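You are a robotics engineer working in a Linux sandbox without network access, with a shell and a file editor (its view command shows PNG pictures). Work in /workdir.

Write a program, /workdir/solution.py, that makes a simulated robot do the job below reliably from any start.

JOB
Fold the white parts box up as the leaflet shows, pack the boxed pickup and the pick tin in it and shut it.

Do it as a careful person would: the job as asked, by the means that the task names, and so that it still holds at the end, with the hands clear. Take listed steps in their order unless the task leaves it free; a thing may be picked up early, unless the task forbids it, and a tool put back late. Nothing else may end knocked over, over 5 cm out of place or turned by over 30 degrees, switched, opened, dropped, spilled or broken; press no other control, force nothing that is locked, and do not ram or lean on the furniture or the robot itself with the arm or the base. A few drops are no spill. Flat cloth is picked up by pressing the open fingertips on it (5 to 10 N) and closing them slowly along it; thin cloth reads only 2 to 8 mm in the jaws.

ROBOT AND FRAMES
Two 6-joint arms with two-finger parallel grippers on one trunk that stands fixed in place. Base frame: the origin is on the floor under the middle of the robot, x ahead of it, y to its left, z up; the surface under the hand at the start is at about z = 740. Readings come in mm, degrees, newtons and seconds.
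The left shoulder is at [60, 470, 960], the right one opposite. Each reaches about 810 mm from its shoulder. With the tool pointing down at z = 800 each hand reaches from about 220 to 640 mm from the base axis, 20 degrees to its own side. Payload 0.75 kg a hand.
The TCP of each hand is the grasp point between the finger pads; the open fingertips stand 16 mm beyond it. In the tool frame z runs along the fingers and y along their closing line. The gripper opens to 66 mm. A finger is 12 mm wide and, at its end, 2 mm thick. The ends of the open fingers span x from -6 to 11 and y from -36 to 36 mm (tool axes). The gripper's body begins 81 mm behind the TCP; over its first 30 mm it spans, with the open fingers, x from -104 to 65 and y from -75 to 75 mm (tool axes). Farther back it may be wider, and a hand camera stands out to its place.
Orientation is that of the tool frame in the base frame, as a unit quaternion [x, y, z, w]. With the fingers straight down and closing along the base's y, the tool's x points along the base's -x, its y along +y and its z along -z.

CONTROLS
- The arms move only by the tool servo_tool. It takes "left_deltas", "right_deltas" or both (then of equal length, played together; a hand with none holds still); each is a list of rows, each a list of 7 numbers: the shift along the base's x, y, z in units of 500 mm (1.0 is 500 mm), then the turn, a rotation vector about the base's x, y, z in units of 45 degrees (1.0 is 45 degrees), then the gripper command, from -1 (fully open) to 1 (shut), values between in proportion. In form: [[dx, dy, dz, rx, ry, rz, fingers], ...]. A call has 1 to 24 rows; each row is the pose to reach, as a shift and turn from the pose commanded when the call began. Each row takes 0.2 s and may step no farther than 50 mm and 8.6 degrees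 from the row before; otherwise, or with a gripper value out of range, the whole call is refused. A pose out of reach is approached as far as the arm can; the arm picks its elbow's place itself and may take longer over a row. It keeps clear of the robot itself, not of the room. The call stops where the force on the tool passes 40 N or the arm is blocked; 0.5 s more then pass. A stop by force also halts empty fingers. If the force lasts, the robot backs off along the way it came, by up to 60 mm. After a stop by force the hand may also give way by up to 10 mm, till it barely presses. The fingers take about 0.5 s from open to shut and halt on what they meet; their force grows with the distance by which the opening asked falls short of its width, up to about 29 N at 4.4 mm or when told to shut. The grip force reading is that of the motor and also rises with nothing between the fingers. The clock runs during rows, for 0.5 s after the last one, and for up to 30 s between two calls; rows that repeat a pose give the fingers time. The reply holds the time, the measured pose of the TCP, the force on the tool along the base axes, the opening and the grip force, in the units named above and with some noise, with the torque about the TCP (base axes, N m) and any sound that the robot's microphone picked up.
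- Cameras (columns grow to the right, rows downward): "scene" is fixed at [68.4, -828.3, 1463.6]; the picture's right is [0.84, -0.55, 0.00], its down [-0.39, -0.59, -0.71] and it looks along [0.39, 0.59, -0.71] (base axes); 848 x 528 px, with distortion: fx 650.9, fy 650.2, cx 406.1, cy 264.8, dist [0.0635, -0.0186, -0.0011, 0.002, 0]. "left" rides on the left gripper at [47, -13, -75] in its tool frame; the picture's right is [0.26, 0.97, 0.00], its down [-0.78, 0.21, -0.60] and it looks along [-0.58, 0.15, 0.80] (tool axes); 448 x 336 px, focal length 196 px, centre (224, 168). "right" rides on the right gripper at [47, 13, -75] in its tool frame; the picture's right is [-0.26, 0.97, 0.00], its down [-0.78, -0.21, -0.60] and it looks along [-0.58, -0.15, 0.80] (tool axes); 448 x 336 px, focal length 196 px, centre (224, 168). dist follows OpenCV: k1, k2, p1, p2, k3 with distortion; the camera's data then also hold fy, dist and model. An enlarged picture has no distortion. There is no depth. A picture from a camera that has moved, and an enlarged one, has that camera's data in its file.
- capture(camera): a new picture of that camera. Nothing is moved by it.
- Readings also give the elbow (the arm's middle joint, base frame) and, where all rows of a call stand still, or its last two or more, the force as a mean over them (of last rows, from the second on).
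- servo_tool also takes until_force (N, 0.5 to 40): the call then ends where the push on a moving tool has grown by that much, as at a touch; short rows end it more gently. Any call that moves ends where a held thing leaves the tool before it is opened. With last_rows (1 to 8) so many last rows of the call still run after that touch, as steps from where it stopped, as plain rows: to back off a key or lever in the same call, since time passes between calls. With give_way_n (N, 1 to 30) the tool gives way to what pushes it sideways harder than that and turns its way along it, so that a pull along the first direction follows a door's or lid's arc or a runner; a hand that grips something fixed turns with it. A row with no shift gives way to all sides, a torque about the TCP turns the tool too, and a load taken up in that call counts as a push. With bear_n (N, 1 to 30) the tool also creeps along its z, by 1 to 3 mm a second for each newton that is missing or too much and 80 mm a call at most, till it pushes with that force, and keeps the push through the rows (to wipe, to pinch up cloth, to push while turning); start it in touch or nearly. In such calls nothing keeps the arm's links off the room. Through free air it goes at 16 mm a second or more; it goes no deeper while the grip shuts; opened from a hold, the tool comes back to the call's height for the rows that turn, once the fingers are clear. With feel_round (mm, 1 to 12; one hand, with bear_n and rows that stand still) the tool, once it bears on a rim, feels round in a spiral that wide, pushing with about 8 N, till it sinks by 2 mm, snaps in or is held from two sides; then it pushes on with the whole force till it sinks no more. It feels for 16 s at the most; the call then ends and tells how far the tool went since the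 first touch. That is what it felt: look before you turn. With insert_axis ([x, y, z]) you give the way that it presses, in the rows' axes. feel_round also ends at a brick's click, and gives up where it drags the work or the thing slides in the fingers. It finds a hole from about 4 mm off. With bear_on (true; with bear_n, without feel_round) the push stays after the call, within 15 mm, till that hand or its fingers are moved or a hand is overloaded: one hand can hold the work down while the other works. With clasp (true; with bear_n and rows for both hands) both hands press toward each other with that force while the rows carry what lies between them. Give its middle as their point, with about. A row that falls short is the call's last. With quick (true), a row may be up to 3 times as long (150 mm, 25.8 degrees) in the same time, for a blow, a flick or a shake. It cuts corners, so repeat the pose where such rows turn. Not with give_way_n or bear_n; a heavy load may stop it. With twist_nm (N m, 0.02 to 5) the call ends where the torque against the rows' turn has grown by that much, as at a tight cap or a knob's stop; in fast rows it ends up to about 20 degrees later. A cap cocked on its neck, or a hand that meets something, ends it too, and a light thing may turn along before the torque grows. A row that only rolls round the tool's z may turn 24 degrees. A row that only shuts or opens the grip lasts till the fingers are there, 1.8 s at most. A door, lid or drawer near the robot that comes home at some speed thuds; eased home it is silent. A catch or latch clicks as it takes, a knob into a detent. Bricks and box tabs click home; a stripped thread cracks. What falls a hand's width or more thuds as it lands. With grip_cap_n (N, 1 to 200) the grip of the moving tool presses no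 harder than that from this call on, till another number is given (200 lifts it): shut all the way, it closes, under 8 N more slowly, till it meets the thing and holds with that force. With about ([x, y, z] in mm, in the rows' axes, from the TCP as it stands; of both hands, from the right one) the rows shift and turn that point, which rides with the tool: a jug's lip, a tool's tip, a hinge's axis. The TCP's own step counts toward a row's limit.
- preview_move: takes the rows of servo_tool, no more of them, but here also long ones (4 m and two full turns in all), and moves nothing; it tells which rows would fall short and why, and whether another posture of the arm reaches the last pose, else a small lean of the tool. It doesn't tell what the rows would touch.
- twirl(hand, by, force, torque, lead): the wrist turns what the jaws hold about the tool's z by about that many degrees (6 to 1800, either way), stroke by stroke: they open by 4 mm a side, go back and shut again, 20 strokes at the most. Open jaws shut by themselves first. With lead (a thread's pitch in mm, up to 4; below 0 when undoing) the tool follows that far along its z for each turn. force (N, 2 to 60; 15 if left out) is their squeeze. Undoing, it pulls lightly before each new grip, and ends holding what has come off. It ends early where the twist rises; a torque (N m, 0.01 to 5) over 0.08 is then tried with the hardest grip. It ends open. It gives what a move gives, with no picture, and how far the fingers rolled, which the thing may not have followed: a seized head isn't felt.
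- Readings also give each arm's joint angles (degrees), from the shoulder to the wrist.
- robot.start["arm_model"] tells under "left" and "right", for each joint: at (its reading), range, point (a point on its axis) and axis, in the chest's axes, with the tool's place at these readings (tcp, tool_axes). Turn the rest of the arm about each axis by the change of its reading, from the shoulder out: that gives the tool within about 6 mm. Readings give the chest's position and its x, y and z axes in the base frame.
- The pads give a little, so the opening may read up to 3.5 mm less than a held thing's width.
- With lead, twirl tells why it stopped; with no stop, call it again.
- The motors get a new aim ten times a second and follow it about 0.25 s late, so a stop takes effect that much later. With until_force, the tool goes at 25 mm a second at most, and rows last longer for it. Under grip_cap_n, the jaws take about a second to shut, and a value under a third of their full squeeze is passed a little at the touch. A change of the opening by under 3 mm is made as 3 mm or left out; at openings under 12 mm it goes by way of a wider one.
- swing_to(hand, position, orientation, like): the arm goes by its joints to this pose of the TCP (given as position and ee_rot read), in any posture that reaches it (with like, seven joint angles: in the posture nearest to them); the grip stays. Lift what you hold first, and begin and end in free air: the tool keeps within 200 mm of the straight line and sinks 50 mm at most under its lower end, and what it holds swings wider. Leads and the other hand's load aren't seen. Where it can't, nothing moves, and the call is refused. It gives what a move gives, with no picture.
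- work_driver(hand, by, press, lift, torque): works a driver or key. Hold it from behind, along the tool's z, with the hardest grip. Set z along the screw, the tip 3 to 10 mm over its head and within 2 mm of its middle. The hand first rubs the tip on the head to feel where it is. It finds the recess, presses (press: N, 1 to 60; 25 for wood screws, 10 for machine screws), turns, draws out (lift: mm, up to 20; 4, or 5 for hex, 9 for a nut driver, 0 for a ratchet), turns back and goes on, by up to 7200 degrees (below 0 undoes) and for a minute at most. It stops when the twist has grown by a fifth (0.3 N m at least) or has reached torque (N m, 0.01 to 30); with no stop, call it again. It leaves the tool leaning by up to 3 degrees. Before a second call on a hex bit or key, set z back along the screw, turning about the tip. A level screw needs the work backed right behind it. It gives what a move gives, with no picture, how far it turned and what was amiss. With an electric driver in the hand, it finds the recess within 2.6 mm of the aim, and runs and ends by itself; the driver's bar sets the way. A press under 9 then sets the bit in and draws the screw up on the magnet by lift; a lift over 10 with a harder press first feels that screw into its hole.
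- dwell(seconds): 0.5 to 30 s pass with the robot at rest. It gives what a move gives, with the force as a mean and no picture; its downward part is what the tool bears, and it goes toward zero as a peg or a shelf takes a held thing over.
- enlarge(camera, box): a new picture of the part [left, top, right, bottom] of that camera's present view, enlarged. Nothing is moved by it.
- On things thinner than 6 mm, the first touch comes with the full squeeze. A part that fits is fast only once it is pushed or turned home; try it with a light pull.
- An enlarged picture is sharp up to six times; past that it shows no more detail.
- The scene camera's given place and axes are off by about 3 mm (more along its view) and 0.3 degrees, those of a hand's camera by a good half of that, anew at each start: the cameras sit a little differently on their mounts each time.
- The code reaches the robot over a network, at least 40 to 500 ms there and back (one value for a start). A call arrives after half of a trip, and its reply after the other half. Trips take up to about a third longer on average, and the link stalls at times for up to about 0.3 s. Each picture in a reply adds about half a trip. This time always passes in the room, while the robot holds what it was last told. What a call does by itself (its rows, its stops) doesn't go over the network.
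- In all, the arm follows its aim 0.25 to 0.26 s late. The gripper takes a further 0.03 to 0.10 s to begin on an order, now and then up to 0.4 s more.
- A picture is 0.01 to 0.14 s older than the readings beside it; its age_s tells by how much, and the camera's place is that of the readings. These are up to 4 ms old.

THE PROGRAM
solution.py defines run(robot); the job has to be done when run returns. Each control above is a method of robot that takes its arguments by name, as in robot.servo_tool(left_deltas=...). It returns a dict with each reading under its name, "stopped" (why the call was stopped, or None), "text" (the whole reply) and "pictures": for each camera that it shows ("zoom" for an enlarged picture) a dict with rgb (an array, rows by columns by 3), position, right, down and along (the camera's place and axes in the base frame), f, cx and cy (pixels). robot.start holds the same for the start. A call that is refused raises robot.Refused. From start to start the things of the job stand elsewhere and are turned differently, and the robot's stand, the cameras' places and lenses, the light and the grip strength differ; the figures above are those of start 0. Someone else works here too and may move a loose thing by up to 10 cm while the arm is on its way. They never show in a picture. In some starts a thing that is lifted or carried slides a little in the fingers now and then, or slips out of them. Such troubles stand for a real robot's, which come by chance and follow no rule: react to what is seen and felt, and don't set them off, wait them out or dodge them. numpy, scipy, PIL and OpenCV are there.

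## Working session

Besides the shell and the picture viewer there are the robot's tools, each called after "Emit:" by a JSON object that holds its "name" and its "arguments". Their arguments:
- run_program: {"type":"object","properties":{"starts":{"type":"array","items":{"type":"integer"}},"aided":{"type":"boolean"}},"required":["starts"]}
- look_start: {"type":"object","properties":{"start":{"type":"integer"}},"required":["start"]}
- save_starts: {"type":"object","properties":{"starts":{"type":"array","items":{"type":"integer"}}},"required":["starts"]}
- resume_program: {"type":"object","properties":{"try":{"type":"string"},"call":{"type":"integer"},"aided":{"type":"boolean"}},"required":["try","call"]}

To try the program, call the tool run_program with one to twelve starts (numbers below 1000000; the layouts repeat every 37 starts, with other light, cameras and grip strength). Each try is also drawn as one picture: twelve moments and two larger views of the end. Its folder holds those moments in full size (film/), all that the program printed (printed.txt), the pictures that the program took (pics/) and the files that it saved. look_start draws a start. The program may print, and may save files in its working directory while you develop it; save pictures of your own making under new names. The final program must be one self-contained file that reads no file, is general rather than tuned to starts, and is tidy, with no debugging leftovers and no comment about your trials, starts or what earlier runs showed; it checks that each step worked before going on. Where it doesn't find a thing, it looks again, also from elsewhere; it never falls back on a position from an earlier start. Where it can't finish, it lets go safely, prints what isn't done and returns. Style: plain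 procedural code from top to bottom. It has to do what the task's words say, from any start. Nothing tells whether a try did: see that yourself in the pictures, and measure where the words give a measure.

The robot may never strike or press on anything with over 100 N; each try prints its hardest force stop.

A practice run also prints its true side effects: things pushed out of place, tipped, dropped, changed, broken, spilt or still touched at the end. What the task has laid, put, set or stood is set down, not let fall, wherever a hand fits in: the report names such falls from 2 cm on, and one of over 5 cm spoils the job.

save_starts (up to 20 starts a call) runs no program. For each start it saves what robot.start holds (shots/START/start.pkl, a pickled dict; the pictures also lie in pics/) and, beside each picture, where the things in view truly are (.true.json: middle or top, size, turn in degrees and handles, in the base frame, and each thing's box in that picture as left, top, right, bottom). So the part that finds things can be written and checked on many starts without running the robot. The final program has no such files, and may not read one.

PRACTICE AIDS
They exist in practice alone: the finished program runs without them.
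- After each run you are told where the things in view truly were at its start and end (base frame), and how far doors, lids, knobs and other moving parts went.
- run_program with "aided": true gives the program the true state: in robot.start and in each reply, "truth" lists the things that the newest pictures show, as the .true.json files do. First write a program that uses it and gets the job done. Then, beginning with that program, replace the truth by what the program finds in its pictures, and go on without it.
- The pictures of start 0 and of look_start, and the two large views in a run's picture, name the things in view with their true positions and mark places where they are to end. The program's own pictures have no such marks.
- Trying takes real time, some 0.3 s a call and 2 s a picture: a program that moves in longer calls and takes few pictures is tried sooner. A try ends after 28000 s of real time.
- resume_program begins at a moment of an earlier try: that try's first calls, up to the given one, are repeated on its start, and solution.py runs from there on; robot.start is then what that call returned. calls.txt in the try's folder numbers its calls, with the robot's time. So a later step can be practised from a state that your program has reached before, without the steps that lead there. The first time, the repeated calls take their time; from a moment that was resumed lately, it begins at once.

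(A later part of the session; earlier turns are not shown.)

```bash
cd /workdir; for s in 4 7 11 15 53 76 80 54 40; do echo "== $s"; awk '/STEP shut/{f=1} f' runs/058_start$s/log.txt | awk '/CHECKPOINT raised/{f=1} f' | grep -v "^  look\|choose" | cut -c1-130 | sed -n '8,19p'; done
```

```text
== 4
    . r #710 tip=[  0.1 -51.   90. ] miss=[0.1 2.5 4.9] F=[-2 -3  5] w=63.2/0.5 | L=41
    . r #711 tip=[  1.2 -46.9  80.7] miss=[1.2 0.7 2. ] F=[-2 -5  4] w=61.4/2.0 | L=53
    . l #717 tip=[  0.2  78.2 156.1] miss=[ 0.2 -0.6 -0.7] F=[-3  3  1] w=33.8/0.2 | box=398,-33,1 t0
    . l #718 tip=[ -1.   63.7 124.3] miss=[-1. -2. -2.] F=[-4  4  2] w=33.8/0.1 | P=82
    . l #719 tip=[ -0.9  58.5 120.5] miss=[-0.9 -1.4  0. ] F=[-3  4  2] w=33.8/0.5 | P=95
    . l #720 tip=[  1.   51.2 116.8] miss=[ 1.  -1.5  0.2] F=[-4  6  2] w=31.0/0.9 | P=110
    . l #721 tip=[  0.1  57.3 101.3] miss=[ 0.1 -3.3  1.7] F=[1 2 3] w=31.3/1.1 | L=61
    . l #722 tip=[ 0.1 62.3 83. ] miss=[ 0.1 -3.1  1.6] F=[1 2 2] w=28.8/2.1 | B=88 L=70 P=108
    . l #723 tip=[ 0.  64.7 72. ] miss=[ 0.  -2.9  2.2] F=[1 1 1] w=26.4/2.4 | L=77
   STOP stopped in row 3 (left hand): the held thing left the tool; the commanded pose is now the measured one
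    . l #725 tip=[-0.9 67.1 60.6] miss=[0. 0. 0.] F=[ 4  0 -2] w=20.8/2.9 | Ebf=90 Ebn=91 B=87 L=85 P=102
    . l #726 tip=[ 1.6 54.1 74.6] miss=[ 1.6  1.6 -2.1] F=[-5  3  1] w=26.7/0.3 | P=92
== 7
    . r #860 tip=[  2.4 -55.5  87.1] miss=[ 2.4 -2.   2. ] F=[-1 -3  3] w=63.3/0.2 | L=40
    . r #861 tip=[  2.3 -50.   80.3] miss=[ 2.3 -2.4  1.6] F=[-2 -2  5] w=61.0/1.2 | L=52
    . l #867 tip=[ -1.   77.8 156.3] miss=[-1.  -0.8 -0.8] F=[-4  3  0] w=33.6/0.0 | L=54
    . l #868 tip=[ -3.   65.3 124.8] miss=[-3.  -0.2 -1.8] F=[-3  4  2] w=33.8/0.7 | P=78
    . l #869 tip=[ -2.8  58.8 119.5] miss=[-2.8 -1.  -1.3] F=[-5  6  1] w=33.8/0.1 | P=95
    . l #870 tip=[  0.2  53.5 115.2] miss=[ 0.2  0.8 -1.6] F=[-3  5  2] w=31.2/0.7 | P=108
    . l #871 tip=[ -2.   58.  100.9] miss=[-2.  -2.6  1.3] F=[1 0 3] w=31.4/1.3 | B=88 L=63 P=105
    . l #872 tip=[-2.1 63.  81.9] miss=[-2.1 -2.4  0.5] F=[1 2 2] w=31.4/0.9 | L=72 P=103
    . l #873 tip=[-2.1 64.2 72.2] miss=[-2.1 -3.4  2.3] F=[1 2 3] w=27.0/1.5 | B=86 L=78
    . l #874 tip=[-1.4 66.  60.8] miss=[-1.4 -3.3  0.6] F=[1 2 1] w=21.5/3.0 | Ebf=89 Ebn=89 L=84
    . l #875 tip=[-1.8 52.  74.9] miss=[-1.8 -0.5 -1.7] F=[-4  4  1] w=28.3/0.0 | P=92
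    . l #876 tip=[-2.5 52.2 74.6] miss=[-2.5 -0.3 -2. ] F=[-5  5  1] w=31.4/0.1 | 
== 11
    . r #811 tip=[  1.8 -55.2  86.4] miss=[ 1.8 -1.7  1.3] F=[-2 -3  4] w=63.2/1.1 | L=42
    . r #812 tip=[  1.5 -49.3  79. ] miss=[ 1.5 -1.7  0.4] F=[-2 -3  4] w=60.5/0.6 | L=55
    . l #818 tip=[ -1.3  82.8 149. ] miss=[-1.3 -0.8 -0.3] F=[-3  3  0] w=34.0/0.1 | 
    . l #819 tip=[ -2.2  68.6 117.6] miss=[-2.2 -0.6 -1.6] F=[-3  5  2] w=34.1/0.5 | L=58 P=79
    . l #820 tip=[ -1.8  62.2 112.5] miss=[-1.8 -0.9 -1.1] F=[-4  7  2] w=34.2/1.1 | P=96
    . l #821 tip=[  2.   57.5 109.1] miss=[ 2.   1.8 -0.8] F=[-4  6  2] w=31.5/0.9 | P=108
    . l #822 tip=[  0.4  58.8 100.9] miss=[ 0.4 -1.8  1.3] F=[0 1 3] w=31.5/1.3 | B=88 L=62
    . l #823 tip=[-1.  63.4 83.6] miss=[-1.  -2.   2.2] F=[1 2 3] w=29.3/2.2 | L=72
    . l #824 tip=[-0.9 65.7 71.7] miss=[-0.9 -1.9  1.8] F=[1 2 3] w=26.0/1.8 | Ebf=90 Ebn=90 B=86 L=79
   STOP stopped in row 2 (left hand): the held thing left the tool; the commanded pose is now the measured one
    . l #826 tip=[-1.2 66.9 59.9] miss=[0. 0. 0.] F=[-3  5  2] w=22.0/3.0 | L=85 P=104
    . l #827 tip=[ 0.6 55.3 74.1] miss=[ 0.6  2.8 -2.6] F=[-4  3  1] w=27.7/0.1 | P=91
== 15
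    . r #857 tip=[  1.7 -52.5  88.8] miss=[1.7 1.  3.6] F=[-2 -3  4] w=63.4/1.3 | Sn=90 L=43
    . r #858 tip=[  1.  -48.8  79.4] miss=[ 1.  -1.2  0.8] F=[-3 -5  5] w=60.8/2.2 | L=56
    . l #864 tip=[ -0.4  82.9 149.9] miss=[-0.4  0.2 -1. ] F=[-4  3  0] w=34.0/0.0 | box=395,-32,-1 t0
    . l #865 tip=[ -0.7  70.4 118.4] miss=[-0.7  1.5 -2.2] F=[-4  3  1] w=34.0/0.1 | P=76
    . l #866 tip=[ -0.7  63.2 113.4] miss=[-0.7  0.4 -1.3] F=[-4  5  1] w=34.2/0.8 | P=92
    . l #867 tip=[  1.9  56.8 111.5] miss=[1.9 1.5 0.6] F=[-4  6  2] w=31.6/1.0 | P=105
    . l #868 tip=[ -0.   59.7 100.5] miss=[-0.  -0.8  0.9] F=[2 0 4] w=31.6/1.0 | L=62
    . l #869 tip=[-0.4 64.8 83.4] miss=[-0.4 -0.7  2. ] F=[0 2 2] w=29.2/1.1 | B=88 L=71 P=104
    . l #870 tip=[-0.5 67.6 71. ] miss=[-0.5 -0.   1.2] F=[0 3 4] w=27.2/2.2 | L=78 P=100
   STOP stopped in row 3 (left hand): the held thing left the tool; the commanded pose is now the measured one
    . l #872 tip=[ 1.4 68.6 61.6] miss=[0. 0. 0.] F=[-3  4  1] w=21.0/1.2 | Ebf=89 Ebn=89 L=84 P=92 box=396,-34,-1 t0
    . l #873 tip=[-3.4 51.8 74. ] miss=[-3.4 -0.7 -2.6] F=[-4  3  2] w=28.0/0.1 | box=396,-32,-1 t0
== 53
    . r #1065 tip=[  3.2 -54.1  86.1] miss=[ 3.2 -0.6  1. ] F=[-1 -2  4] w=63.3/1.5 | L=45
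    . r #1066 tip=[  2.9 -50.5  78.9] miss=[ 2.9 -2.9  0.2] F=[-3 -5  5] w=61.2/1.6 | L=55
    . l #1072 tip=[ -1.1  80.7 153.2] miss=[-1.1 -0.8 -0.3] F=[-3  3  1] w=33.6/0.2 | box=390,-41,-1 t0
    . l #1073 tip=[ -0.8  68.7 119.6] miss=[-0.8 -0.7 -2.3] F=[-3  5  3] w=33.9/0.4 | L=57 P=79
    . l #1074 tip=[ -0.9  62.2 114.1] miss=[-0.9 -0.9 -1.3] F=[-4  6  3] w=33.9/0.5 | P=97
    . l #1075 tip=[  2.2  56.5 110.1] miss=[ 2.2  1.4 -1.1] F=[-4  5  2] w=31.2/0.7 | P=110
    . l #1076 tip=[-1.3 58.2 99.7] miss=[-1.3 -2.4  0.1] F=[1 2 3] w=31.5/1.3 | B=88 L=62
    . l #1077 tip=[-1.7 63.4 79.8] miss=[-1.7 -2.  -1.5] F=[0 3 2] w=30.3/1.2 | B=87 L=73
    . l #1078 tip=[-1.3 64.6 70.9] miss=[-1.3 -3.   1. ] F=[0 3 3] w=27.3/2.3 | Ebf=90 Ebn=90 L=78
    . l #1079 tip=[-1.4 64.3 61.6] miss=[-1.4 -5.   1.5] F=[1 1 2] w=22.2/4.0 | L=84 P=118
    . l #1080 tip=[-0.3 50.4 77.3] miss=[-0.3 -2.1  0.6] F=[-4  3  1] w=29.1/0.1 | P=92 box=391,-39,-1 t0
    . l #1081 tip=[ 0.  49.2 77.1] miss=[ 0.  -3.3  0.4] F=[-4  5  1] w=32.4/0.1 | 
== 76
    . r #948 tip=[  5.4 -55.4  89.1] miss=[ 5.4 -1.9  3.9] F=[-1 -2  4] w=63.4/0.6 | L=40
    . r #949 tip=[  4.8 -50.1  80.7] miss=[ 4.8 -2.5  2. ] F=[-1 -2  3] w=60.9/1.4 | L=54
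    . l #955 tip=[  0.7  78.9 155.3] miss=[ 0.7 -0.9 -0.5] F=[-3  3  1] w=34.2/0.0 | 
    . l #956 tip=[ -0.2  66.5 125.4] miss=[-0.2 -0.4  0.5] F=[-3  4  1] w=34.3/0.3 | P=78
    . l #957 tip=[ -0.   60.2 119.5] miss=[-0.  -0.8  0.7] F=[-4  6  3] w=34.4/0.6 | L=56 P=96
    . l #958 tip=[  3.6  54.  115.6] miss=[3.6 0.4 0.8] F=[-3  6  2] w=31.9/0.9 | P=111
    . l #959 tip=[ -0.2  57.5 102.2] miss=[-0.2 -3.1  2.6] F=[0 2 3] w=29.8/1.6 | L=61 P=113
    . l #960 tip=[-0.1 62.1 83.8] miss=[-0.1 -3.3  2.4] F=[-1  1  3] w=29.5/1.6 | B=88 L=71
    . l #961 tip=[-0.1 64.3 71.5] miss=[-0.1 -3.3  1.6] F=[1 3 3] w=27.7/1.9 | Ebf=93 L=78 P=110
    . l #962 tip=[-0.2 65.7 59.9] miss=[-0.2 -3.6 -0.3] F=[-1  3  2] w=21.4/3.8 | Ebf=90 Ebn=89 L=85 P=117 box=391,-38,2 t0
    . l #963 tip=[-0.3 51.5 76.7] miss=[-0.3 -1.   0. ] F=[-4  4  2] w=28.3/0.2 | P=92
    . l #964 tip=[ 1.3 51.9 77.5] miss=[ 1.3 -0.6  0.8] F=[-4  5  0] w=31.4/0.0 | 
== 80
    . r #767 tip=[  5.  -55.7  87.5] miss=[ 5.  -2.2  2.3] F=[-2 -3  4] w=63.4/0.3 | L=40
    . r #768 tip=[  4.6 -49.5  81. ] miss=[ 4.6 -1.9  2.4] F=[-1 -2  3] w=60.5/0.4 | L=52
    . l #774 tip=[ -1.3  78.2 158.1] miss=[-1.3  0.1 -0.1] F=[-3  2  1] w=34.2/0.1 | L=53
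    . l #775 tip=[ -2.5  65.5 126.2] miss=[-2.5  0.  -1.2] F=[-4  5  2] w=34.6/0.2 | P=79
    . l #776 tip=[ -2.5  59.5 120.8] miss=[-2.5 -0.2 -0.5] F=[-5  6  2] w=34.6/1.0 | L=55 P=96
    . l #777 tip=[  0.4  53.3 117.4] miss=[0.4 0.8 0.2] F=[-4  6  1] w=31.7/1.1 | P=111
    . l #778 tip=[ -0.2  58.3 101.7] miss=[-0.2 -2.2  2. ] F=[1 1 3] w=29.2/1.4 | B=87 L=63 P=109
    . l #779 tip=[ 0.  63.1 83.2] miss=[ 0.  -2.3  1.8] F=[2 2 3] w=29.2/1.6 | Ebf=92 B=86 L=73 P=107
    . l #780 tip=[-0.1 65.9 70.2] miss=[-0.1 -1.7  0.3] F=[-1  3  2] w=24.8/3.8 | Ebf=89 Ebn=89 L=79 P=110
   STOP stopped in row 3 (left hand): the held thing left the tool; the commanded pose is now the measured one
    . l #782 tip=[-1.2 66.  62. ] miss=[0. 0. 0.] F=[ 2  0 -1] w=21.6/4.2 | L=84 box=394,-36,0 t0
    . l #783 tip=[-1.  53.4 73.9] miss=[-1.   1.  -2.8] F=[-5  3  2] w=26.6/0.3 | L=86 P=92
== 54
    . r #925 tip=[  3.4 -55.7  87.4] miss=[ 3.4 -2.2  2.3] F=[-2 -2  4] w=63.3/0.8 | L=41
    . r #926 tip=[  3.  -50.4  80.2] miss=[ 3.  -2.8  1.6] F=[-3 -2  4] w=60.8/1.0 | L=53
    . l #932 tip=[ -1.   81.4 150.3] miss=[-1.  -0.5 -0.8] F=[-2  3  0] w=33.9/0.1 | L=55
    . l #933 tip=[ -2.2  64.9 121.4] miss=[-2.2 -1.9 -0.7] F=[-5  4  2] w=34.2/0.1 | P=80
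    . l #934 tip=[ -1.2  60.3 117.6] miss=[-1.2 -0.9  0.8] F=[-4  6  1] w=34.2/0.6 | P=93
    . l #935 tip=[  1.9  53.9 114.4] miss=[ 1.9 -0.3  1.2] F=[-3  4  2] w=31.4/0.5 | P=106
    . l #936 tip=[ -0.3  58.  102. ] miss=[-0.3 -2.5  2.4] F=[1 0 3] w=31.6/0.5 | L=62 P=103
    . l #937 tip=[-0.7 64.9 81.1] miss=[-0.7 -0.6 -0.3] F=[-1  2  2] w=29.1/1.0 | B=87 L=73 P=99
    . l #938 tip=[ 0.2 65.6 70.8] miss=[ 0.2 -2.   0.9] F=[0 2 2] w=25.8/2.0 | Ebf=89 Ebn=89 L=80
    . l #939 tip=[-0.4 68.3 59.6] miss=[-0.4 -1.  -0.6] F=[0 3 2] w=21.6/0.4 | L=86 P=92
    . l #940 tip=[ 0.5 51.2 76.4] miss=[ 0.5 -1.3 -0.2] F=[-3  3  1] w=28.3/0.0 | 
    . l #941 tip=[-1.  50.2 78. ] miss=[-1.  -2.3  1.4] F=[-3  5  0] w=31.4/0.1 | 
== 40
    . r #801 tip=[  2.2 -49.7  90.2] miss=[2.2 3.8 5.1] F=[-2 -3  4] w=63.1/0.9 | L=43
    . r #802 tip=[  3.5 -48.8  80.6] miss=[ 3.5 -1.2  2. ] F=[-3 -5  4] w=61.2/1.9 | Ebn=92 L=53
    . l #808 tip=[  1.1  80.  154. ] miss=[ 1.1  0.3 -1.1] F=[-3  3  0] w=34.0/0.0 | box=403,-43,2 t0
    . l #809 tip=[ -0.2  66.4 122.4] miss=[-0.2  0.4 -2.7] F=[-4  4  2] w=34.0/0.1 | P=83
    . l #810 tip=[ -0.   60.4 118.3] miss=[-0.   0.1 -1.1] F=[-4  5  2] w=34.2/0.8 | P=96
    . l #811 tip=[  2.1  53.4 115.5] miss=[ 2.1  0.2 -0.2] F=[-4  6  1] w=31.4/0.0 | P=109
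    . l #812 tip=[  2.3  59.3 100.8] miss=[ 2.3 -1.3  1.2] F=[1 1 3] w=31.5/1.1 | L=61
    . l #813 tip=[ 2.  64.2 82. ] miss=[ 2.  -1.2  0.6] F=[0 2 4] w=29.1/1.6 | B=88 L=71 P=107
    . l #814 tip=[ 1.9 66.6 69.9] miss=[ 1.9 -1.   0. ] F=[0 2 2] w=26.5/2.2 | L=78 P=105
   STOP stopped in row 3 (left hand): the held thing left the tool; the commanded pose is now the measured one
    . l #816 tip=[ 0.  67.6 61.6] miss=[0. 0. 0.] F=[ 6 -2 -2] w=21.8/4.1 | L=83
    . l #817 tip=[-2.  52.8 73.9] miss=[-2.   0.4 -2.8] F=[-4  4  1] w=28.4/0.8 | Ebf=89 Ebn=89 L=85 P=92
```

```bash
cd /workdir; for s in 4 5 7 11 13 15 53 74 76 80 54 40; do echo "== $s"; grep -B1 "STOP" runs/058_start$s/log.txt | grep -v "^--" | cut -c1-150; done | head -150
```

```text
== 4
bite near side 33 r #158 tip=[-71.5 -16.4   4.2] miss=[-1.8 -1.4  1.2] F=[ 0  3 18] w=66.0/0.7 | Sn=34 box=394,-89,-2 t0
   STOP stopped in row 8 (right hand): the force on the tool passed its limit at 40 N (the readings are from after the stop); the commanded pose is no
    . l #723 tip=[ 0.  64.7 72. ] miss=[ 0.  -2.9  2.2] F=[1 1 1] w=26.4/2.4 | L=77
   STOP stopped in row 3 (left hand): the held thing left the tool; the commanded pose is now the measured one
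== 5
    . l #530 tip=[ 1.7 51.5 19.2] miss=[ 1.7 -0.3  2.8] F=[-5  8  5] w=32.0/3.6 | I=50
   STOP stopped in row 4 (left hand): the held thing left the tool; the commanded pose is now the measured one
done inset 28 r #627 tip=[  58.5 -221.6    6. ] miss=[3.3 0.4 2.3] F=[ 6  1 21] w=8.6/9.3 | Wf=150
   STOP stopped in row 1 (right hand): the held thing left the tool; the commanded pose is now the measured one
    . l #947 tip=[ 10.   43.3 142.6] miss=[ 10.  -17.3  43. ] F=[-1  8 33] w=33.9/9.9 | Sf=89 B=89 Wf=78 P=101
   STOP stopped in row 4 (left hand): the force on the tool passed its limit at 40 N (the readings are from after the stop); the commanded pose is now
== 7
    . l #500 tip=[-0.6 51.6 17.9] miss=[-0.6 -0.3  1.5] F=[-3  5  3] w=31.7/2.0 | I=50 box=378,-55,-4 t0
   STOP stopped in row 3 (left hand): the held thing left the tool; the commanded pose is now the measured one
== 11
done inset 17 r #235 tip=[-72.8 -15.5   6.1] miss=[-2.8 -0.5  2.8] F=[-10  -7  28] w=8.2/13.3 | Sn=139 Efn=-5 Ebn=-5
   STOP stopped in row 1 (right hand): the held thing left the tool; the commanded pose is now the measured one
    . l #824 tip=[-0.9 65.7 71.7] miss=[-0.9 -1.9  1.8] F=[1 2 3] w=26.0/1.8 | Ebf=90 Ebn=90 B=86 L=79
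   STOP stopped in row 2 (left hand): the held thing left the tool; the commanded pose is now the measured one
== 13
bite near side 32 r #224 tip=[-70.5 -15.7   5.1] miss=[-0.4 -0.7  2.1] F=[ 4  4 17] w=65.9/0.1 | Sn=33 box=399,-93,-3 t0
   STOP stopped in row 9 (right hand): the force on the tool passed its limit at 40 N (the readings are from after the stop); the commanded pose is no
  look69 r115/122 Ebn=0~0(-30) box=[401.2 -90.4  -0.1] off=[-3.8  2.6  0.9] BAD
   STOP stopped in row 5 (right hand): the force on the tool passed its limit at 42 N (the readings are from after the stop); the commanded pose is no
  look76 r102/122 Ebn=-2~0(-30) box=[394.8 -93.1   0.2] off=[-3.2  1.9  0.2] BAD
   STOP stopped in row 4 (right hand): the force on the tool passed its limit at 56 N (the readings are from after the stop); the commanded pose is no
done inset 23 r #659 tip=[  60.8 -220.8    6.8] miss=[1.  1.2 3.1] F=[ 6  3 19] w=8.6/24.0 | Wf=153
   STOP stopped in row 1 (right hand): the held thing left the tool; the commanded pose is now the measured one
bite near wing -1 r #667 tip=[ -74.4 -223.4    6.6] miss=[ 0.1 -1.4  3.6] F=[ 0 -4 26] w=56.5/0.1 | Wf=80 box=402,-15,-4 t0
   STOP stopped in row 2 (right hand): the force on the tool passed its limit at 48 N (the readings are from after the stop); the commanded pose is no
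== 15
  look27 r88/103  box=[343.8 -55.7 -16.3] off=[ 0.8  2.3 -0.3]
   STOP stopped in row 10 (right hand): the force on the tool passed its limit at 40 N (the readings are from after the stop); the commanded pose is n
  look30 r122/124  box=[356.6 -77.   -7.4] off=[ 0.6  2.  -0.4]
   STOP stopped in row 5 (right hand): the force on the tool passed its limit at 40 N (the readings are from after the stop); the commanded pose is no
    . l #538 tip=[ 1.3 52.3 19.3] miss=[1.3 0.5 2.9] F=[-5  6  3] w=32.0/2.5 | Sf=90 Eff=90 Efn=90 F=89 T=97 I=49
   STOP stopped in row 3 (left hand): the held thing left the tool; the commanded pose is now the measured one
  look118 r84/93 I=90~1(86) box=[352.1 -32.3  -3.6] off=[ 1.1  0.7 -0.6]
   STOP stopped in row 3 (right hand): the force on the tool passed its limit at 40 N (the readings are from after the stop); the commanded pose is no
    . l #870 tip=[-0.5 67.6 71. ] miss=[-0.5 -0.   1.2] F=[0 3 4] w=27.2/2.2 | L=78 P=100
   STOP stopped in row 3 (left hand): the held thing left the tool; the commanded pose is now the measured one
== 53
bite far side 61 r #215 tip=[ 57.3 -13.8   5.1] miss=[1.1 1.2 2.1] F=[-3 -3 23] w=66.0/0.1 | Sf=62 box=347,-99,-3 t0
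   STOP stopped in row 9 (right hand): the held thing left the tool; the commanded pose is now the measured one
    . l #600 tip=[ 3.3 46.8 24.7] miss=[3.3 3.1 1.5] F=[-3  5  3] w=40.2/2.6 | Sf=89 Eff=90 Efn=90 F=88 T=91
   STOP stopped in row 3 (left hand): the held thing left the tool; the commanded pose is now the measured one
bite far wing 33 r #714 tip=[  60.8 -221.9    5.1] miss=[1.5 0.1 2.1] F=[ 1  0 22] w=66.0/0.5 | Wf=31 box=362,-39,-4 t0
   STOP stopped in row 11 (right hand): the held thing left the tool; the commanded pose is now the measured one
  look132 r87/89 T=89~1(94) I=90~1(85) box=[360.7 -25.9  -8. ] off=[ 4.7  7.1 -0. ] BAD
   STOP stopped in row 3 (right hand): the force on the tool passed its limit at 40 N (the readings are from after the stop); the commanded pose is no
  look135 r86/89 T=89~1(94) I=90~1(85) box=[360.5 -26.5  -7.2] off=[ 4.5  7.5 -0.2] BAD
   STOP stopped in row 4 (right hand): the force on the tool passed its limit at 40 N (the readings are from after the stop); the commanded pose is no
done inset 45 r #767 tip=[  43.9 -221.5    5.8] miss=[5.5 0.5 2.2] F=[ 3  0 17] w=9.0/23.0 | Wf=169
   STOP stopped in row 1 (right hand): the held thing left the tool; the commanded pose is now the measured one
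== 74
bite far side 47 r #158 tip=[ 63.8 -14.1   4. ] miss=[2.1 0.9 1. ] F=[ 0 -1 16] w=65.8/0.1 | Sf=48 box=387,-97,0 t0
   STOP stopped in row 9 (right hand): the held thing left the tool; the commanded pose is now the measured one
near back ear r #326 tip=[-42.  -76.   16.1] miss=[ 0.9 -3.2  1.4] F=[-2 -2  2] w=53.2/0.0 | Sn=90 Ebn=98
   STOP stopped in row 8 (right hand): the held thing left the tool; the commanded pose is now the measured one
   roll l #431 tip=[ -2.  128.7   4.2] miss=[-2.   1.4  1.3] F=[-3  9 23] w=60.5/9.6 | Sn=90 Efn=101 T=15 I=18
   STOP stopped in row 7 (left hand): the held thing left the tool; the commanded pose is now the measured one
    . l #521 tip=[ 3.8 51.  40.4] miss=[3.8 4.2 4. ] F=[-4  3  2] w=41.6/2.6 | Sf=89 F=88 T=85
   STOP stopped in row 5 (left hand): the held thing left the tool; the commanded pose is now the measured one
    . l #524 tip=[ 4.7 54.4 16.2] miss=[ 4.7  2.6 -0.2] F=[-4  7  4] w=29.7/3.5 | I=53
   STOP stopped in row 4 (left hand): the held thing left the tool; the commanded pose is now the measured one
== 76
  look43 r103/106  box=[371.2 -95.7  -4.2] off=[ 3.2  3.3 -0.2]
   STOP stopped in row 3 (right hand): the force on the tool passed its limit at 40 N (the readings are from after the stop); the commanded pose is no
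  look46 r101/105  box=[375.9 -95.1  -3.9] off=[2.9 2.9 0.1]
   STOP stopped in row 3 (right hand): the force on the tool passed its limit at 40 N (the readings are from after the stop); the commanded pose is no
== 80
bite far side 46 r #169 tip=[ 64.5 -13.7   3.7] miss=[2.3 1.3 0.7] F=[-1  0 19] w=65.9/0.2 | Sf=46 box=391,-92,-3 t0
   STOP stopped in row 9 (right hand): the held thing left the tool; the commanded pose is now the measured one
bite near side 33 r #203 tip=[-70.3 -15.6   3.6] miss=[-0.8 -0.6  0.6] F=[ 3  5 16] w=65.9/0.4 | Sn=34 box=392,-92,-2 t0
   STOP stopped in row 11 (right hand): the held thing left the tool; the commanded pose is now the measured one
    . l #457 tip=[ 3.7 48.5 37. ] miss=[3.7 1.7 0.7] F=[-4  3  4] w=43.9/0.1 | Sf=89 T=89
   STOP stopped in row 5 (right hand): the force on the tool passed its limit at 40 N (the readings are from after the stop); the commanded pose is no
    . l #780 tip=[-0.1 65.9 70.2] miss=[-0.1 -1.7  0.3] F=[-1  3  2] w=24.8/3.8 | Ebf=89 Ebn=89 L=79 P=110
   STOP stopped in row 3 (left hand): the held thing left the tool; the commanded pose is now the measured one
== 54
   roll r #111 tip=[ 82.7 -16.8   5.3] miss=[-0.4 -1.8  0.6] F=[ 6  5 14] w=48.4/11.3 | Sf=21 box=389,-96,-4 t0
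   STOP stopped in row 4 (right hand): the held thing left the tool; the commanded pose is now the measured one
== 40
done inset 20 r #622 tip=[ -63.8 -222.1    5.6] miss=[ 0.6 -0.1  1.3] F=[-9 -4 26] w=44.4/9.4 | Wn=83 box=404,-39,0 t0
   STOP stopped in row 2 (right hand): the force on the tool passed its limit at 40 N (the readings are from after the stop); the commanded pose is no
    . l #814 tip=[ 1.9 66.6 69.9] miss=[ 1.9 -1.   0. ] F=[0 2 2] w=26.5/2.2 | L=78 P=105
   STOP stopped in row 3 (left hand): the held thing left the tool; the commanded pose is now the measured one
```

```bash
cd /workdir; for s in 15 53 76; do echo "== $s"; grep -B5 -A2 "STOP.*force" runs/058_start$s/log.txt | cut -c1-170; done; echo == 13;  grep -B12 -A3 "at 42 N" runs/058_start13/log.txt | cut -c1-200; grep -n "Ebn=" runs/058_start13/log.txt | head -20 | cut -c1-200
```

```text
== 15
set l #53 tip=[-48.4 293.5  11.4] miss=[-0.6  0.9 -0.1] F=[ 0 -1  4] w=48.2/18.4 | 
  see tin l [(array([377.4, 240.3,  -0.5]), 0.4)] || [376. 239. 749.  -5.   0.]
  slide [342.6 -56.3 -16.1] [356. -95.   0.] {'left': 25, 'right': 25}
  look26 l125/128  box=[342.9 -56.5 -16.3] off=[-0.1  1.5 -0.3]
  look27 r88/103  box=[343.8 -55.7 -16.3] off=[ 0.8  2.3 -0.3]
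   STOP stopped in row 10 (right hand): the force on the tool passed its limit at 40 N (the readings are from after the stop); the commanded pose is now the measured one
  look28 s503/503  box=[355.9 -78.5  -7.1] off=[-0.1  0.5 -0.1]
  slide [355.9 -78.5  -7.1] [356. -95.   0.] {'left': 25, 'right': 25}
  look29 l118/120  box=[356.4 -77.9  -7.3] off=[ 0.4  1.1 -0.3]
  look30 r122/124  box=[356.6 -77.   -7.4] off=[ 0.6  2.  -0.4]
   STOP stopped in row 5 (right hand): the force on the tool passed its limit at 40 N (the readings are from after the stop); the commanded pose is now the measured one
  look31 s503/503  box=[358.8 -84.9  -3.8] off=[-0.2  1.1  0.2]
  choose right margin 25 (1, 0)
--
done inset 45 r #628 tip=[  40.7 -222.5    5.3] miss=[ 2.  -0.5  1.6] F=[ 3  0 20] w=8.4/0.0 | Wf=172
  look116 s263/304 r143/159 s290/331 r188/205 Wf=90~0(90) box=[351.7 -32.9  -3.6] off=[ 0.7  1.1 -0.6]
  slide [351.7 -32.9  -3.6] [398. -35.   0.] {'left': 25, 'right': 25}
  look117 l109/128 I=90~1(86) box=[352.  -31.8  -3.5] off=[ 1.   2.2 -0.5]
  look118 r84/93 I=90~1(86) box=[352.1 -32.3  -3.6] off=[ 1.1  0.7 -0.6]
   STOP stopped in row 3 (right hand): the force on the tool passed its limit at 40 N (the readings are from after the stop); the commanded pose is now the measured one
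  look119 NOFIT s92/393  box=[398. -35.   0.] off=[36. -3.  3.]
  locate scene [(0.84, array([362.7, -31.1,  -3.5])), (0.84, array([362.7, -31.1,  -3.5])), (0.84, array([362.7, -31.1,  -3.5]))]
== 53
done inset 23 r #715 tip=[  61.  -221.5    6.1] miss=[0. 0. 0.] F=[-1  0  6] w=39.9/0.0 | Wf=93
  look130 s272/308 r117/127 s301/337 r156/170 Wf=49~1(48) box=[359.7 -27.1  -7.8] off=[3.7 6.9 0.2]
  slide [359.7 -27.1  -7.8] [356. -35.   0.] {'left': 25, 'right': 25}
  look131 l95/122 T=89~1(94) I=90~1(85) box=[360.4 -26.4  -7.7] off=[4.4 7.6 0.3] BAD
  look132 r87/89 T=89~1(94) I=90~1(85) box=[360.7 -25.9  -8. ] off=[ 4.7  7.1 -0. ] BAD
   STOP stopped in row 3 (right hand): the force on the tool passed its limit at 40 N (the readings are from after the stop); the commanded pose is now the measured one
  look133 s356/394  box=[359.5 -26.8  -7. ] off=[ 3.5  7.2 -0. ]
  slide [359.5 -26.8  -7. ] [356. -35.   0.] {'left': 25, 'right': 25}
  look134 l86/115 T=89~1(94) I=90~1(85) box=[360.2 -26.7  -7. ] off=[4.2 7.3 0. ] BAD
  look135 r86/89 T=89~1(94) I=90~1(85) box=[360.5 -26.5  -7.2] off=[ 4.5  7.5 -0.2] BAD
   STOP stopped in row 4 (right hand): the force on the tool passed its limit at 40 N (the readings are from after the stop); the commanded pose is now the measured one
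  look136 s354/394  box=[359.9 -29.   -5.1] off=[ 3.9  7.  -0.1]
  choose right margin 25 (1, -10)
== 76
done inset 13 r #145 tip=[ 78.2 -19.5   6.4] miss=[ 0.3 -4.5 -0.3] F=[ 5  3 12] w=42.1/9.1 | Sf=66 box=372,-99,-4 t0
  look41 s389/390 r14/22 s491/503 r63/90 Sf=29~1(31) box=[370.7 -97.2  -3.9] off=[2.7 1.8 0.1]
  slide [370.7 -97.2  -3.9] [392. -95.   0.] {'left': 25, 'right': 25}
  look42 l112/115  box=[371.2 -97.7  -3.7] off=[3.2 1.3 0.3]
  look43 r103/106  box=[371.2 -95.7  -4.2] off=[ 3.2  3.3 -0.2]
   STOP stopped in row 3 (right hand): the force on the tool passed its limit at 40 N (the readings are from after the stop); the commanded pose is now the measured one
  look44 s491/503  box=[375.6 -96.3  -3.6] off=[2.6 2.7 0.4]
  slide [375.6 -96.3  -3.6] [392. -95.   0.] {'left': 25, 'right': 25}
  look45 l118/121  box=[375.9 -96.6  -3.5] off=[2.9 2.4 0.5]
  look46 r101/105  box=[375.9 -95.1  -3.9] off=[2.9 2.9 0.1]
   STOP stopped in row 3 (right hand): the force on the tool passed its limit at 40 N (the readings are from after the stop); the commanded pose is now the measured one
  look47 s493/503  box=[380.5 -94.8  -3.4] off=[ 2.5  2.2 -0.4]
  choose right margin 24 (1, 0)
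== 13
  look64 r44/44  box=[393.1 -97.1  -2.3] off=[-1.9 -0.1  0.7]
press near 13 156.6 r #288 tip=[-45.7 -13.1  21.8] miss=[1.2 1.9 3.5] F=[-10  -2  22] w=0.0/5.5 | Sf=90 Sn=155 Eff=-24 Efn=-49 Ebf=-25 Ebn=-49 box=401,-96,-1 t0
  look65 s332/347 r17/23 s400/415 r42/47 Sn=88~0(88) Efn=-23~1(-23) Ebn=-24~1(-23) box=[398.3 -95.4  -1. ] off=[-2.7  0.6  0. ]
  choose right margin 23 
  look66 r46/46  box=[398.5 -94.4  -0.9] off=[-2.5  1.6  0.1]
  look67 s336/348 r16/16 s404/437 r61/64 Sn=91~0(91) Efn=-30~0(-30) Ebn=0~1(-30) box=[402.8 -93.1  -0.2] off=[-3.2  0.9  0.8]
CHECKPOINT raise_sides call 308
STEP turn_ears_in 0
  choose left margin 25 
  look68 l198/200 Ebn=0~1(-30) box=[402.1 -92.5  -0.2] off=[-3.9  1.5  0.8] BAD
  choose right margin 9 (-1, 20)
  look69 r115/122 Ebn=0~0(-30) box=[401.2 -90.4  -0.1] off=[-3.8  2.6  0.9] BAD
   STOP stopped in row 5 (right hand): the force on the tool passed its limit at 42 N (the readings are from after the stop); the commanded pose is now the measured one
FAILED the right hand was stopped on its way 
STEP turn_ears_in 1
  look70 s425/477 Ebn=0~1(-28) box=[404.7 -88.8  -0.2] off=[-3.3  1.2  0.8] BAD
129:  look55 s266/290 r45/46 s373/411 r123/135 Sn=37~0(37) Efn=0~1(0) Ebn=-2~1(0) box=[418.8 -88.9  -3.3] off=[-3.2  0.1  0.7]
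137:done inset 18 r #253 tip=[-71.1 -17.3   6.2] miss=[-3.2 -2.3  3.2] F=[-8 -3 24] w=10.2/9.1 | Sn=136 Efn=-3 Ebn=-3
138:  look60 s265/286 r75/77 s365/394 r134/140 Sn=69~0(70) Efn=-1~1(-1) Ebn=-1~0(-1) box=[399.7 -96.   -0.1] off=[-3.3  1.  -0.1]
144:press far 13 147.9 r #271 tip=[ 54.4 -16.6  24. ] miss=[ 7.1 -1.6  4.7] F=[13  3 17] w=0.0/9.5 | Sf=149 Sn=70 Eff=-28 Efn=-1 Ebf=-28 Ebn=-1 box=400,-97,-1 t0
151:press near 13 156.6 r #288 tip=[-45.7 -13.1  21.8] miss=[1.2 1.9 3.5] F=[-10  -2  22] w=0.0/5.5 | Sf=90 Sn=155 Eff=-24 Efn=-49 Ebf=-25 Ebn=-49 box=401,-96,-1 t0
152:  look65 s332/347 r17/23 s400/415 r42/47 Sn=88~0(88) Efn=-23~1(-23) Ebn=-24~1(-23) box=[398.3 -95.4  -1. ] off=[-2.7  0.6  0. ]
155:  look67 s336/348 r16/16 s404/437 r61/64 Sn=91~0(91) Efn=-30~0(-30) Ebn=0~1(-30) box=[402.8 -93.1  -0.2] off=[-3.2  0.9  0.8]
159:  look68 l198/200 Ebn=0~1(-30) box=[402.1 -92.5  -0.2] off=[-3.9  1.5  0.8] BAD
161:  look69 r115/122 Ebn=0~0(-30) box=[401.2 -90.4  -0.1] off=[-3.8  2.6  0.9] BAD
165:  look70 s425/477 Ebn=0~1(-28) box=[404.7 -88.8  -0.2] off=[-3.3  1.2  0.8] BAD
167:  look71 r58/98 Sn=90~1(81) Ebn=0~1(-28) box=[404.6 -88.2  -0.3] off=[-3.4  1.8  0.7] BAD
169:  look72 s433/477 Wf=-4~1(0) Ebn=0~1(-28) box=[396.1 -95.4   0.1] off=[-2.9  0.6  0.1] BAD
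171:  look73 l185/209 Sn=90~1(81) Ebn=0~1(-28) box=[395.8 -94.7   0.1] off=[-3.2  1.3  0.1] BAD
173:  look74 r76/89 Sn=89~1(81) Ebn=0~1(-28) box=[395.8 -93.8   0.3] off=[-3.2  2.2  0.3] BAD
174:near back ear r #341 tip=[ -58.9 -114.5   16.7] miss=[ 0.5 -0.8  2.1] F=[-2 -1  1] w=29.8/0.0 | Sn=81 Efn=-29 Ebn=-30 box=399,-95,0 t0
177:  look75 s320/335 r90/115 s391/428 r112/150 Sn=80~0(81) Ebn=-2~1(-30) box=[394.9 -93.8   0.1] off=[-3.1  1.2  0.1] BAD
179:  look76 r102/122 Ebn=-2~0(-30) box=[394.8 -93.1   0.2] off=[-3.2  1.9  0.2] BAD
183:  look77 s446/479 Ebn=-2~0(-28) box=[398.4 -89.9   0.3] off=[-3.6  1.1  0.3] BAD
185:  look78 l124/158 Ebn=-2~1(-28) box=[398.6 -89.1   0.4] off=[-3.4  1.9  0.4] BAD
187:  look79 r136/165 Ebn=-2~0(-28) box=[397.3 -88.    0.4] off=[-3.7  1.   0.4] BAD
```

```bash
cd /workdir; sed -n 200,345p src/f_fold.py
```

```text
    sweep = [(True, min(angle(ear), 0) - 24, 44), (True, 0, 36, .5)] + [(True, fold, 30, 1.2) for fold in range(20, 101, 20)]
    sweep += [(True, fold, 30) for fold in (80, 55, 30)]
    pinch = [(False, max(angle(ear), 50) - 25, 17)] + [(False, fold, 9, 1) for fold in (60, 80, 100)]
    pinch += [(False, 120, 6), (False, 140, 4), (False, 158, 2), (False, 175, 0), (False, 176, 0), (False, 177, 0)]
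    pinch += [(False, 150, 8), (False, 120, 12), (False, 95, 14), (False, 70, 15)]
    stroke = sweep if angle(ear) < 42 else pinch
    options = [(abs(lean - 20) / 2, (finger, lean)) for finger in (1, -1) for lean in (12, 20, 28)]
    option = choose(hand, options, lambda option: [pose(option, *stage)[:4] for stage in stroke[::3]])
    fly(hand, *pose(option, *stroke[0])[:4], height=80, check=True)
    for first in range(1, len(stroke), 3):
        for _ in range(2):
            if play({hand: through(hand, [pose(option, *stage) for stage in stroke[first:first + 3]])}, grip_cap_n=15):
                break
            if first > 6:
                break
        rep(ear, hand, pose(option, *stroke[first:first + 3][-1])[2])  # DEV
    play({hand: rise(hand, 95)})
    wall = {side + ' side': (78, angle(side + ' side'), 94)}
    measure(hand, **wall, **{ear: (-36, 53, 70) if stroke is sweep else (30, 95, 104)})


def on_inner_wall(option, folds, along, force=0., off=0., low=14.):
    """One fingertip on the inner wall's outer face, some way along from its crease; the other backs the front wall, low down."""
    finger, sideways = option
    frames = panel_frames(np.r_[folds, np.zeros(11)])
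    axes, shift = frames['inner']
    point = axes @ [0, 139.5 + along, -HALF_CARD] + shift + off * FRONTWARD
    across, up = 83.1 - point[1], point[2] - low
    if sum(folds) < 165:
        lean, gap = np.interp(folds[0], [0, 60], [42, 55]), np.interp(folds[0], [15, 75], [0, FULL])
    else:
        lean, gap = np.clip(np.degrees(np.arctan2(up, across)), 0, 55), min(FULL, np.hypot(up, across))
    return point, leaning(FRONTWARD, finger, lean, sideways), tip_of(gap, finger), gap, force * axes[:, 2]


def on_front_wall(option, fold, force=0., off=0.):
    """The lower fingertip on the front wall's outer face, with the upper one well over the inner wall."""
    finger, sideways = option
    axes, shift = frames_with(front=fold)['front']
    point = axes @ [0, 81.6 + 36, -HALF_CARD] + shift + off * FRONTWARD
    return point, leaning(FRONTWARD, finger, 55, sideways), tip_of(FULL, -finger), FULL, force * axes[:, 2]


def stroke_front(hand, stages, folds=()):
    """Push the front wall through some folds, if any, then the inner wall through some stages."""
    def poses(option):
        return [on_front_wall(option, *fold) for fold in folds] + [on_inner_wall(option, *stage) for stage in stages]

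    option = choose(hand, SIDEWAYS, lambda option: [pose[:4] for pose in poses(option)[::3]], frames_with(front=90, top=90, inner=90))
    fly(hand, *poses(option)[0][:4], check=True)
    follow(hand, poses(option)[1:], grip_cap_n=200)
    return option


def raise_front(hand):
    """A fingertip under the curled inner wall raises the front wall, far enough for it to stay half up."""
    front, top, inner = now = angle('front'), angle('top'), angle('inner')
    stages = [(now, 36, 0, 32), (now, 36, .5, 8)]
    stages += [((fold, top + 9, inner + 14), 36, 1.5) for fold in (15, 30, 45, 60, 74, 86) if fold > front]
    stroke_front(hand, stages + [((fold, top + 3, inner + 4), 36) for fold in (58, 28)])
    play({hand: rise(hand, 140)})
    expect(FOLD['top'], top + 5, 2)
    measure(hand, front=(front, 44, 60), inner=(inner - 8, inner + 3, inner + 20))


def break_wall_top(hand):
    """Clamp the inner wall and the narrow top together and bend them over, so that the top's crease gives.
    It would else stay stiff and leave all the fold to its neighbour."""
    def pose(option, front, top, inner, gap, along=3.):
        finger, sideways = option
        frames = frames_with(front=front, top=top, inner=inner)
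        axes, shift = frames['top' if along < 7 else 'inner']
        R = leaning(FRONTWARD, finger, 90 - front - top - inner, sideways)
        return axes @ [0, 132.5 + along, 0] + shift, R, tip_of() + [6 * finger * np.sign(sideways), 0, 0], gap, NO_PUSH

    front, top, inner = now = angle('front'), angle('top'), angle('inner')
    bent = [(40, fold, 0, 0) for fold in (35, 50) if fold > top + inner] + [(35, 65, 0, 0), (30, 80, 0, 0)]
    stages = [(*now, 56, 75), (*now, 46, 30), (*now, 30), (front, top + inner, 0, 0)] + bent
    stages += [(38, 55, 0, 0), (42, 40, 4, 0), (42, 38, 8, 44), (42, 38, 8, 56, 75)]
    option = choose(hand, SIDEWAYS, lambda option: [pose(option, *stage)[:4] for stage in stages])
    fly(hand, *pose(option, *stages[0])[:4], height=130)
    follow(hand, [pose(option, *stage) for stage in stages[1:]], grip_cap_n=200)
    expect(FOLD['inner'], min(inner, 12), 3)
    measure(hand, front=(25, 42, 56), top=(0, 40, 56))


def pinch_front(hand, finger, sideways):
    """Close the double wall. The hand rocks as it squeezes, to lift the tabs, which would else wedge on the floor."""
    height = tool_in_box(hand, tip_of(opening(hand), finger))[0][2]

    def rock(lean, gap):
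        point = np.array([0, 83.1 - max(gap, min(opening(hand), gap + 12), 8) / 2, height])
        play({hand: line(hand, point, leaning(FRONTWARD, finger, lean, sideways), tip_of(), gap, least=4)})
        fine(f'pinch {lean}')  # DEV

    for lean, gap in ((-2, 28), (2, 20), (6, 12), (6, 0), (0, 0)):
        rock(lean, gap)
    for _ in range(4):
        if opening(hand) > 9.5:
            for lean in (-6, 0, 7, 0):
                rock(lean, 0)
    return height


def roll_front(hand):
    """Roll the inner wall over the ears, pinch the double wall and drag its tabs into their slots; False if it does not close."""
    front, top, inner = now = angle('front'), angle('top'), angle('inner')
    if top + inner < 75:
        folds, stages = [], [(now, 22, 0, 25), (now, 22, .5, 5)]
        stages += [((fold, top + 5, inner + 5), 22, 1.5) for fold in (62, 76) if fold > front]
        stages += [((86, max(top + 5, 42), 32), 22, 2), ((87, 60, 32), 23, 3), ((87, 78, 32), 26, 3), ((88, 86, 38), 34, 2)]
    else:
        folds = [(40, 0, 36), (40, 0), (55, 1), (72, 2), (90, 3.5)]
        stages = [((90, 50, 38), 32, 0, 0, 32), ((90, 64, 48), 36, .5, 0, 28), ((90, 74, 50), 40, 1, 0, 20)]
    finger, sideways = stroke_front(hand, stages + [((90, 84, 52), 43), ((90, 86, 64), 43)], folds)
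    point, R = np.array([0, 78.5, pinch_front(hand, finger, sideways)]), leaning(FRONTWARD, finger, 0, sideways)
    closed = 6 < opening(hand) < 11
    if closed:
        for down, force, squeeze in ((0, 8, 18), (2, 14, 18), (4, 16, 14), (6, 14, 10)):
            play({hand: line(hand, point - down * UP, R, tip_of(), 0, -force * UP, least=5)}, grip_cap_n=squeeze)
            fine('drag')  # DEV
        play({hand: line(hand, point - 6 * UP, R, tip_of(), 30, -6 * UP, least=3)})
    else:
        play({hand: line(hand, point, R, tip_of(), 56, least=5)})
    play({hand: rise(hand, 95)})
    fine('up')  # DEV
    return closed


def lock_front(hand):
    """Press the top of the double wall square over each tab; True if both have clicked into their slots."""
    for u in (47, -47):
        point = np.array([u, 76.5, 55.])
        R = choose(hand, postures(hand, point, (-90, 90)), lambda R: [(point, R, tip_of(), 0)])
        touch_down(hand, point, R, lowest_tip(R), 0, 3)
        for force in (12, 20, 25, 25):
            if not play({hand: line(hand, point, R, lowest_tip(R), 0, -force * UP, least=5)}):
                break
        fine('lock')  # DEV
        lift_off(hand)
    return NOW['clicks'] >= 2
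```

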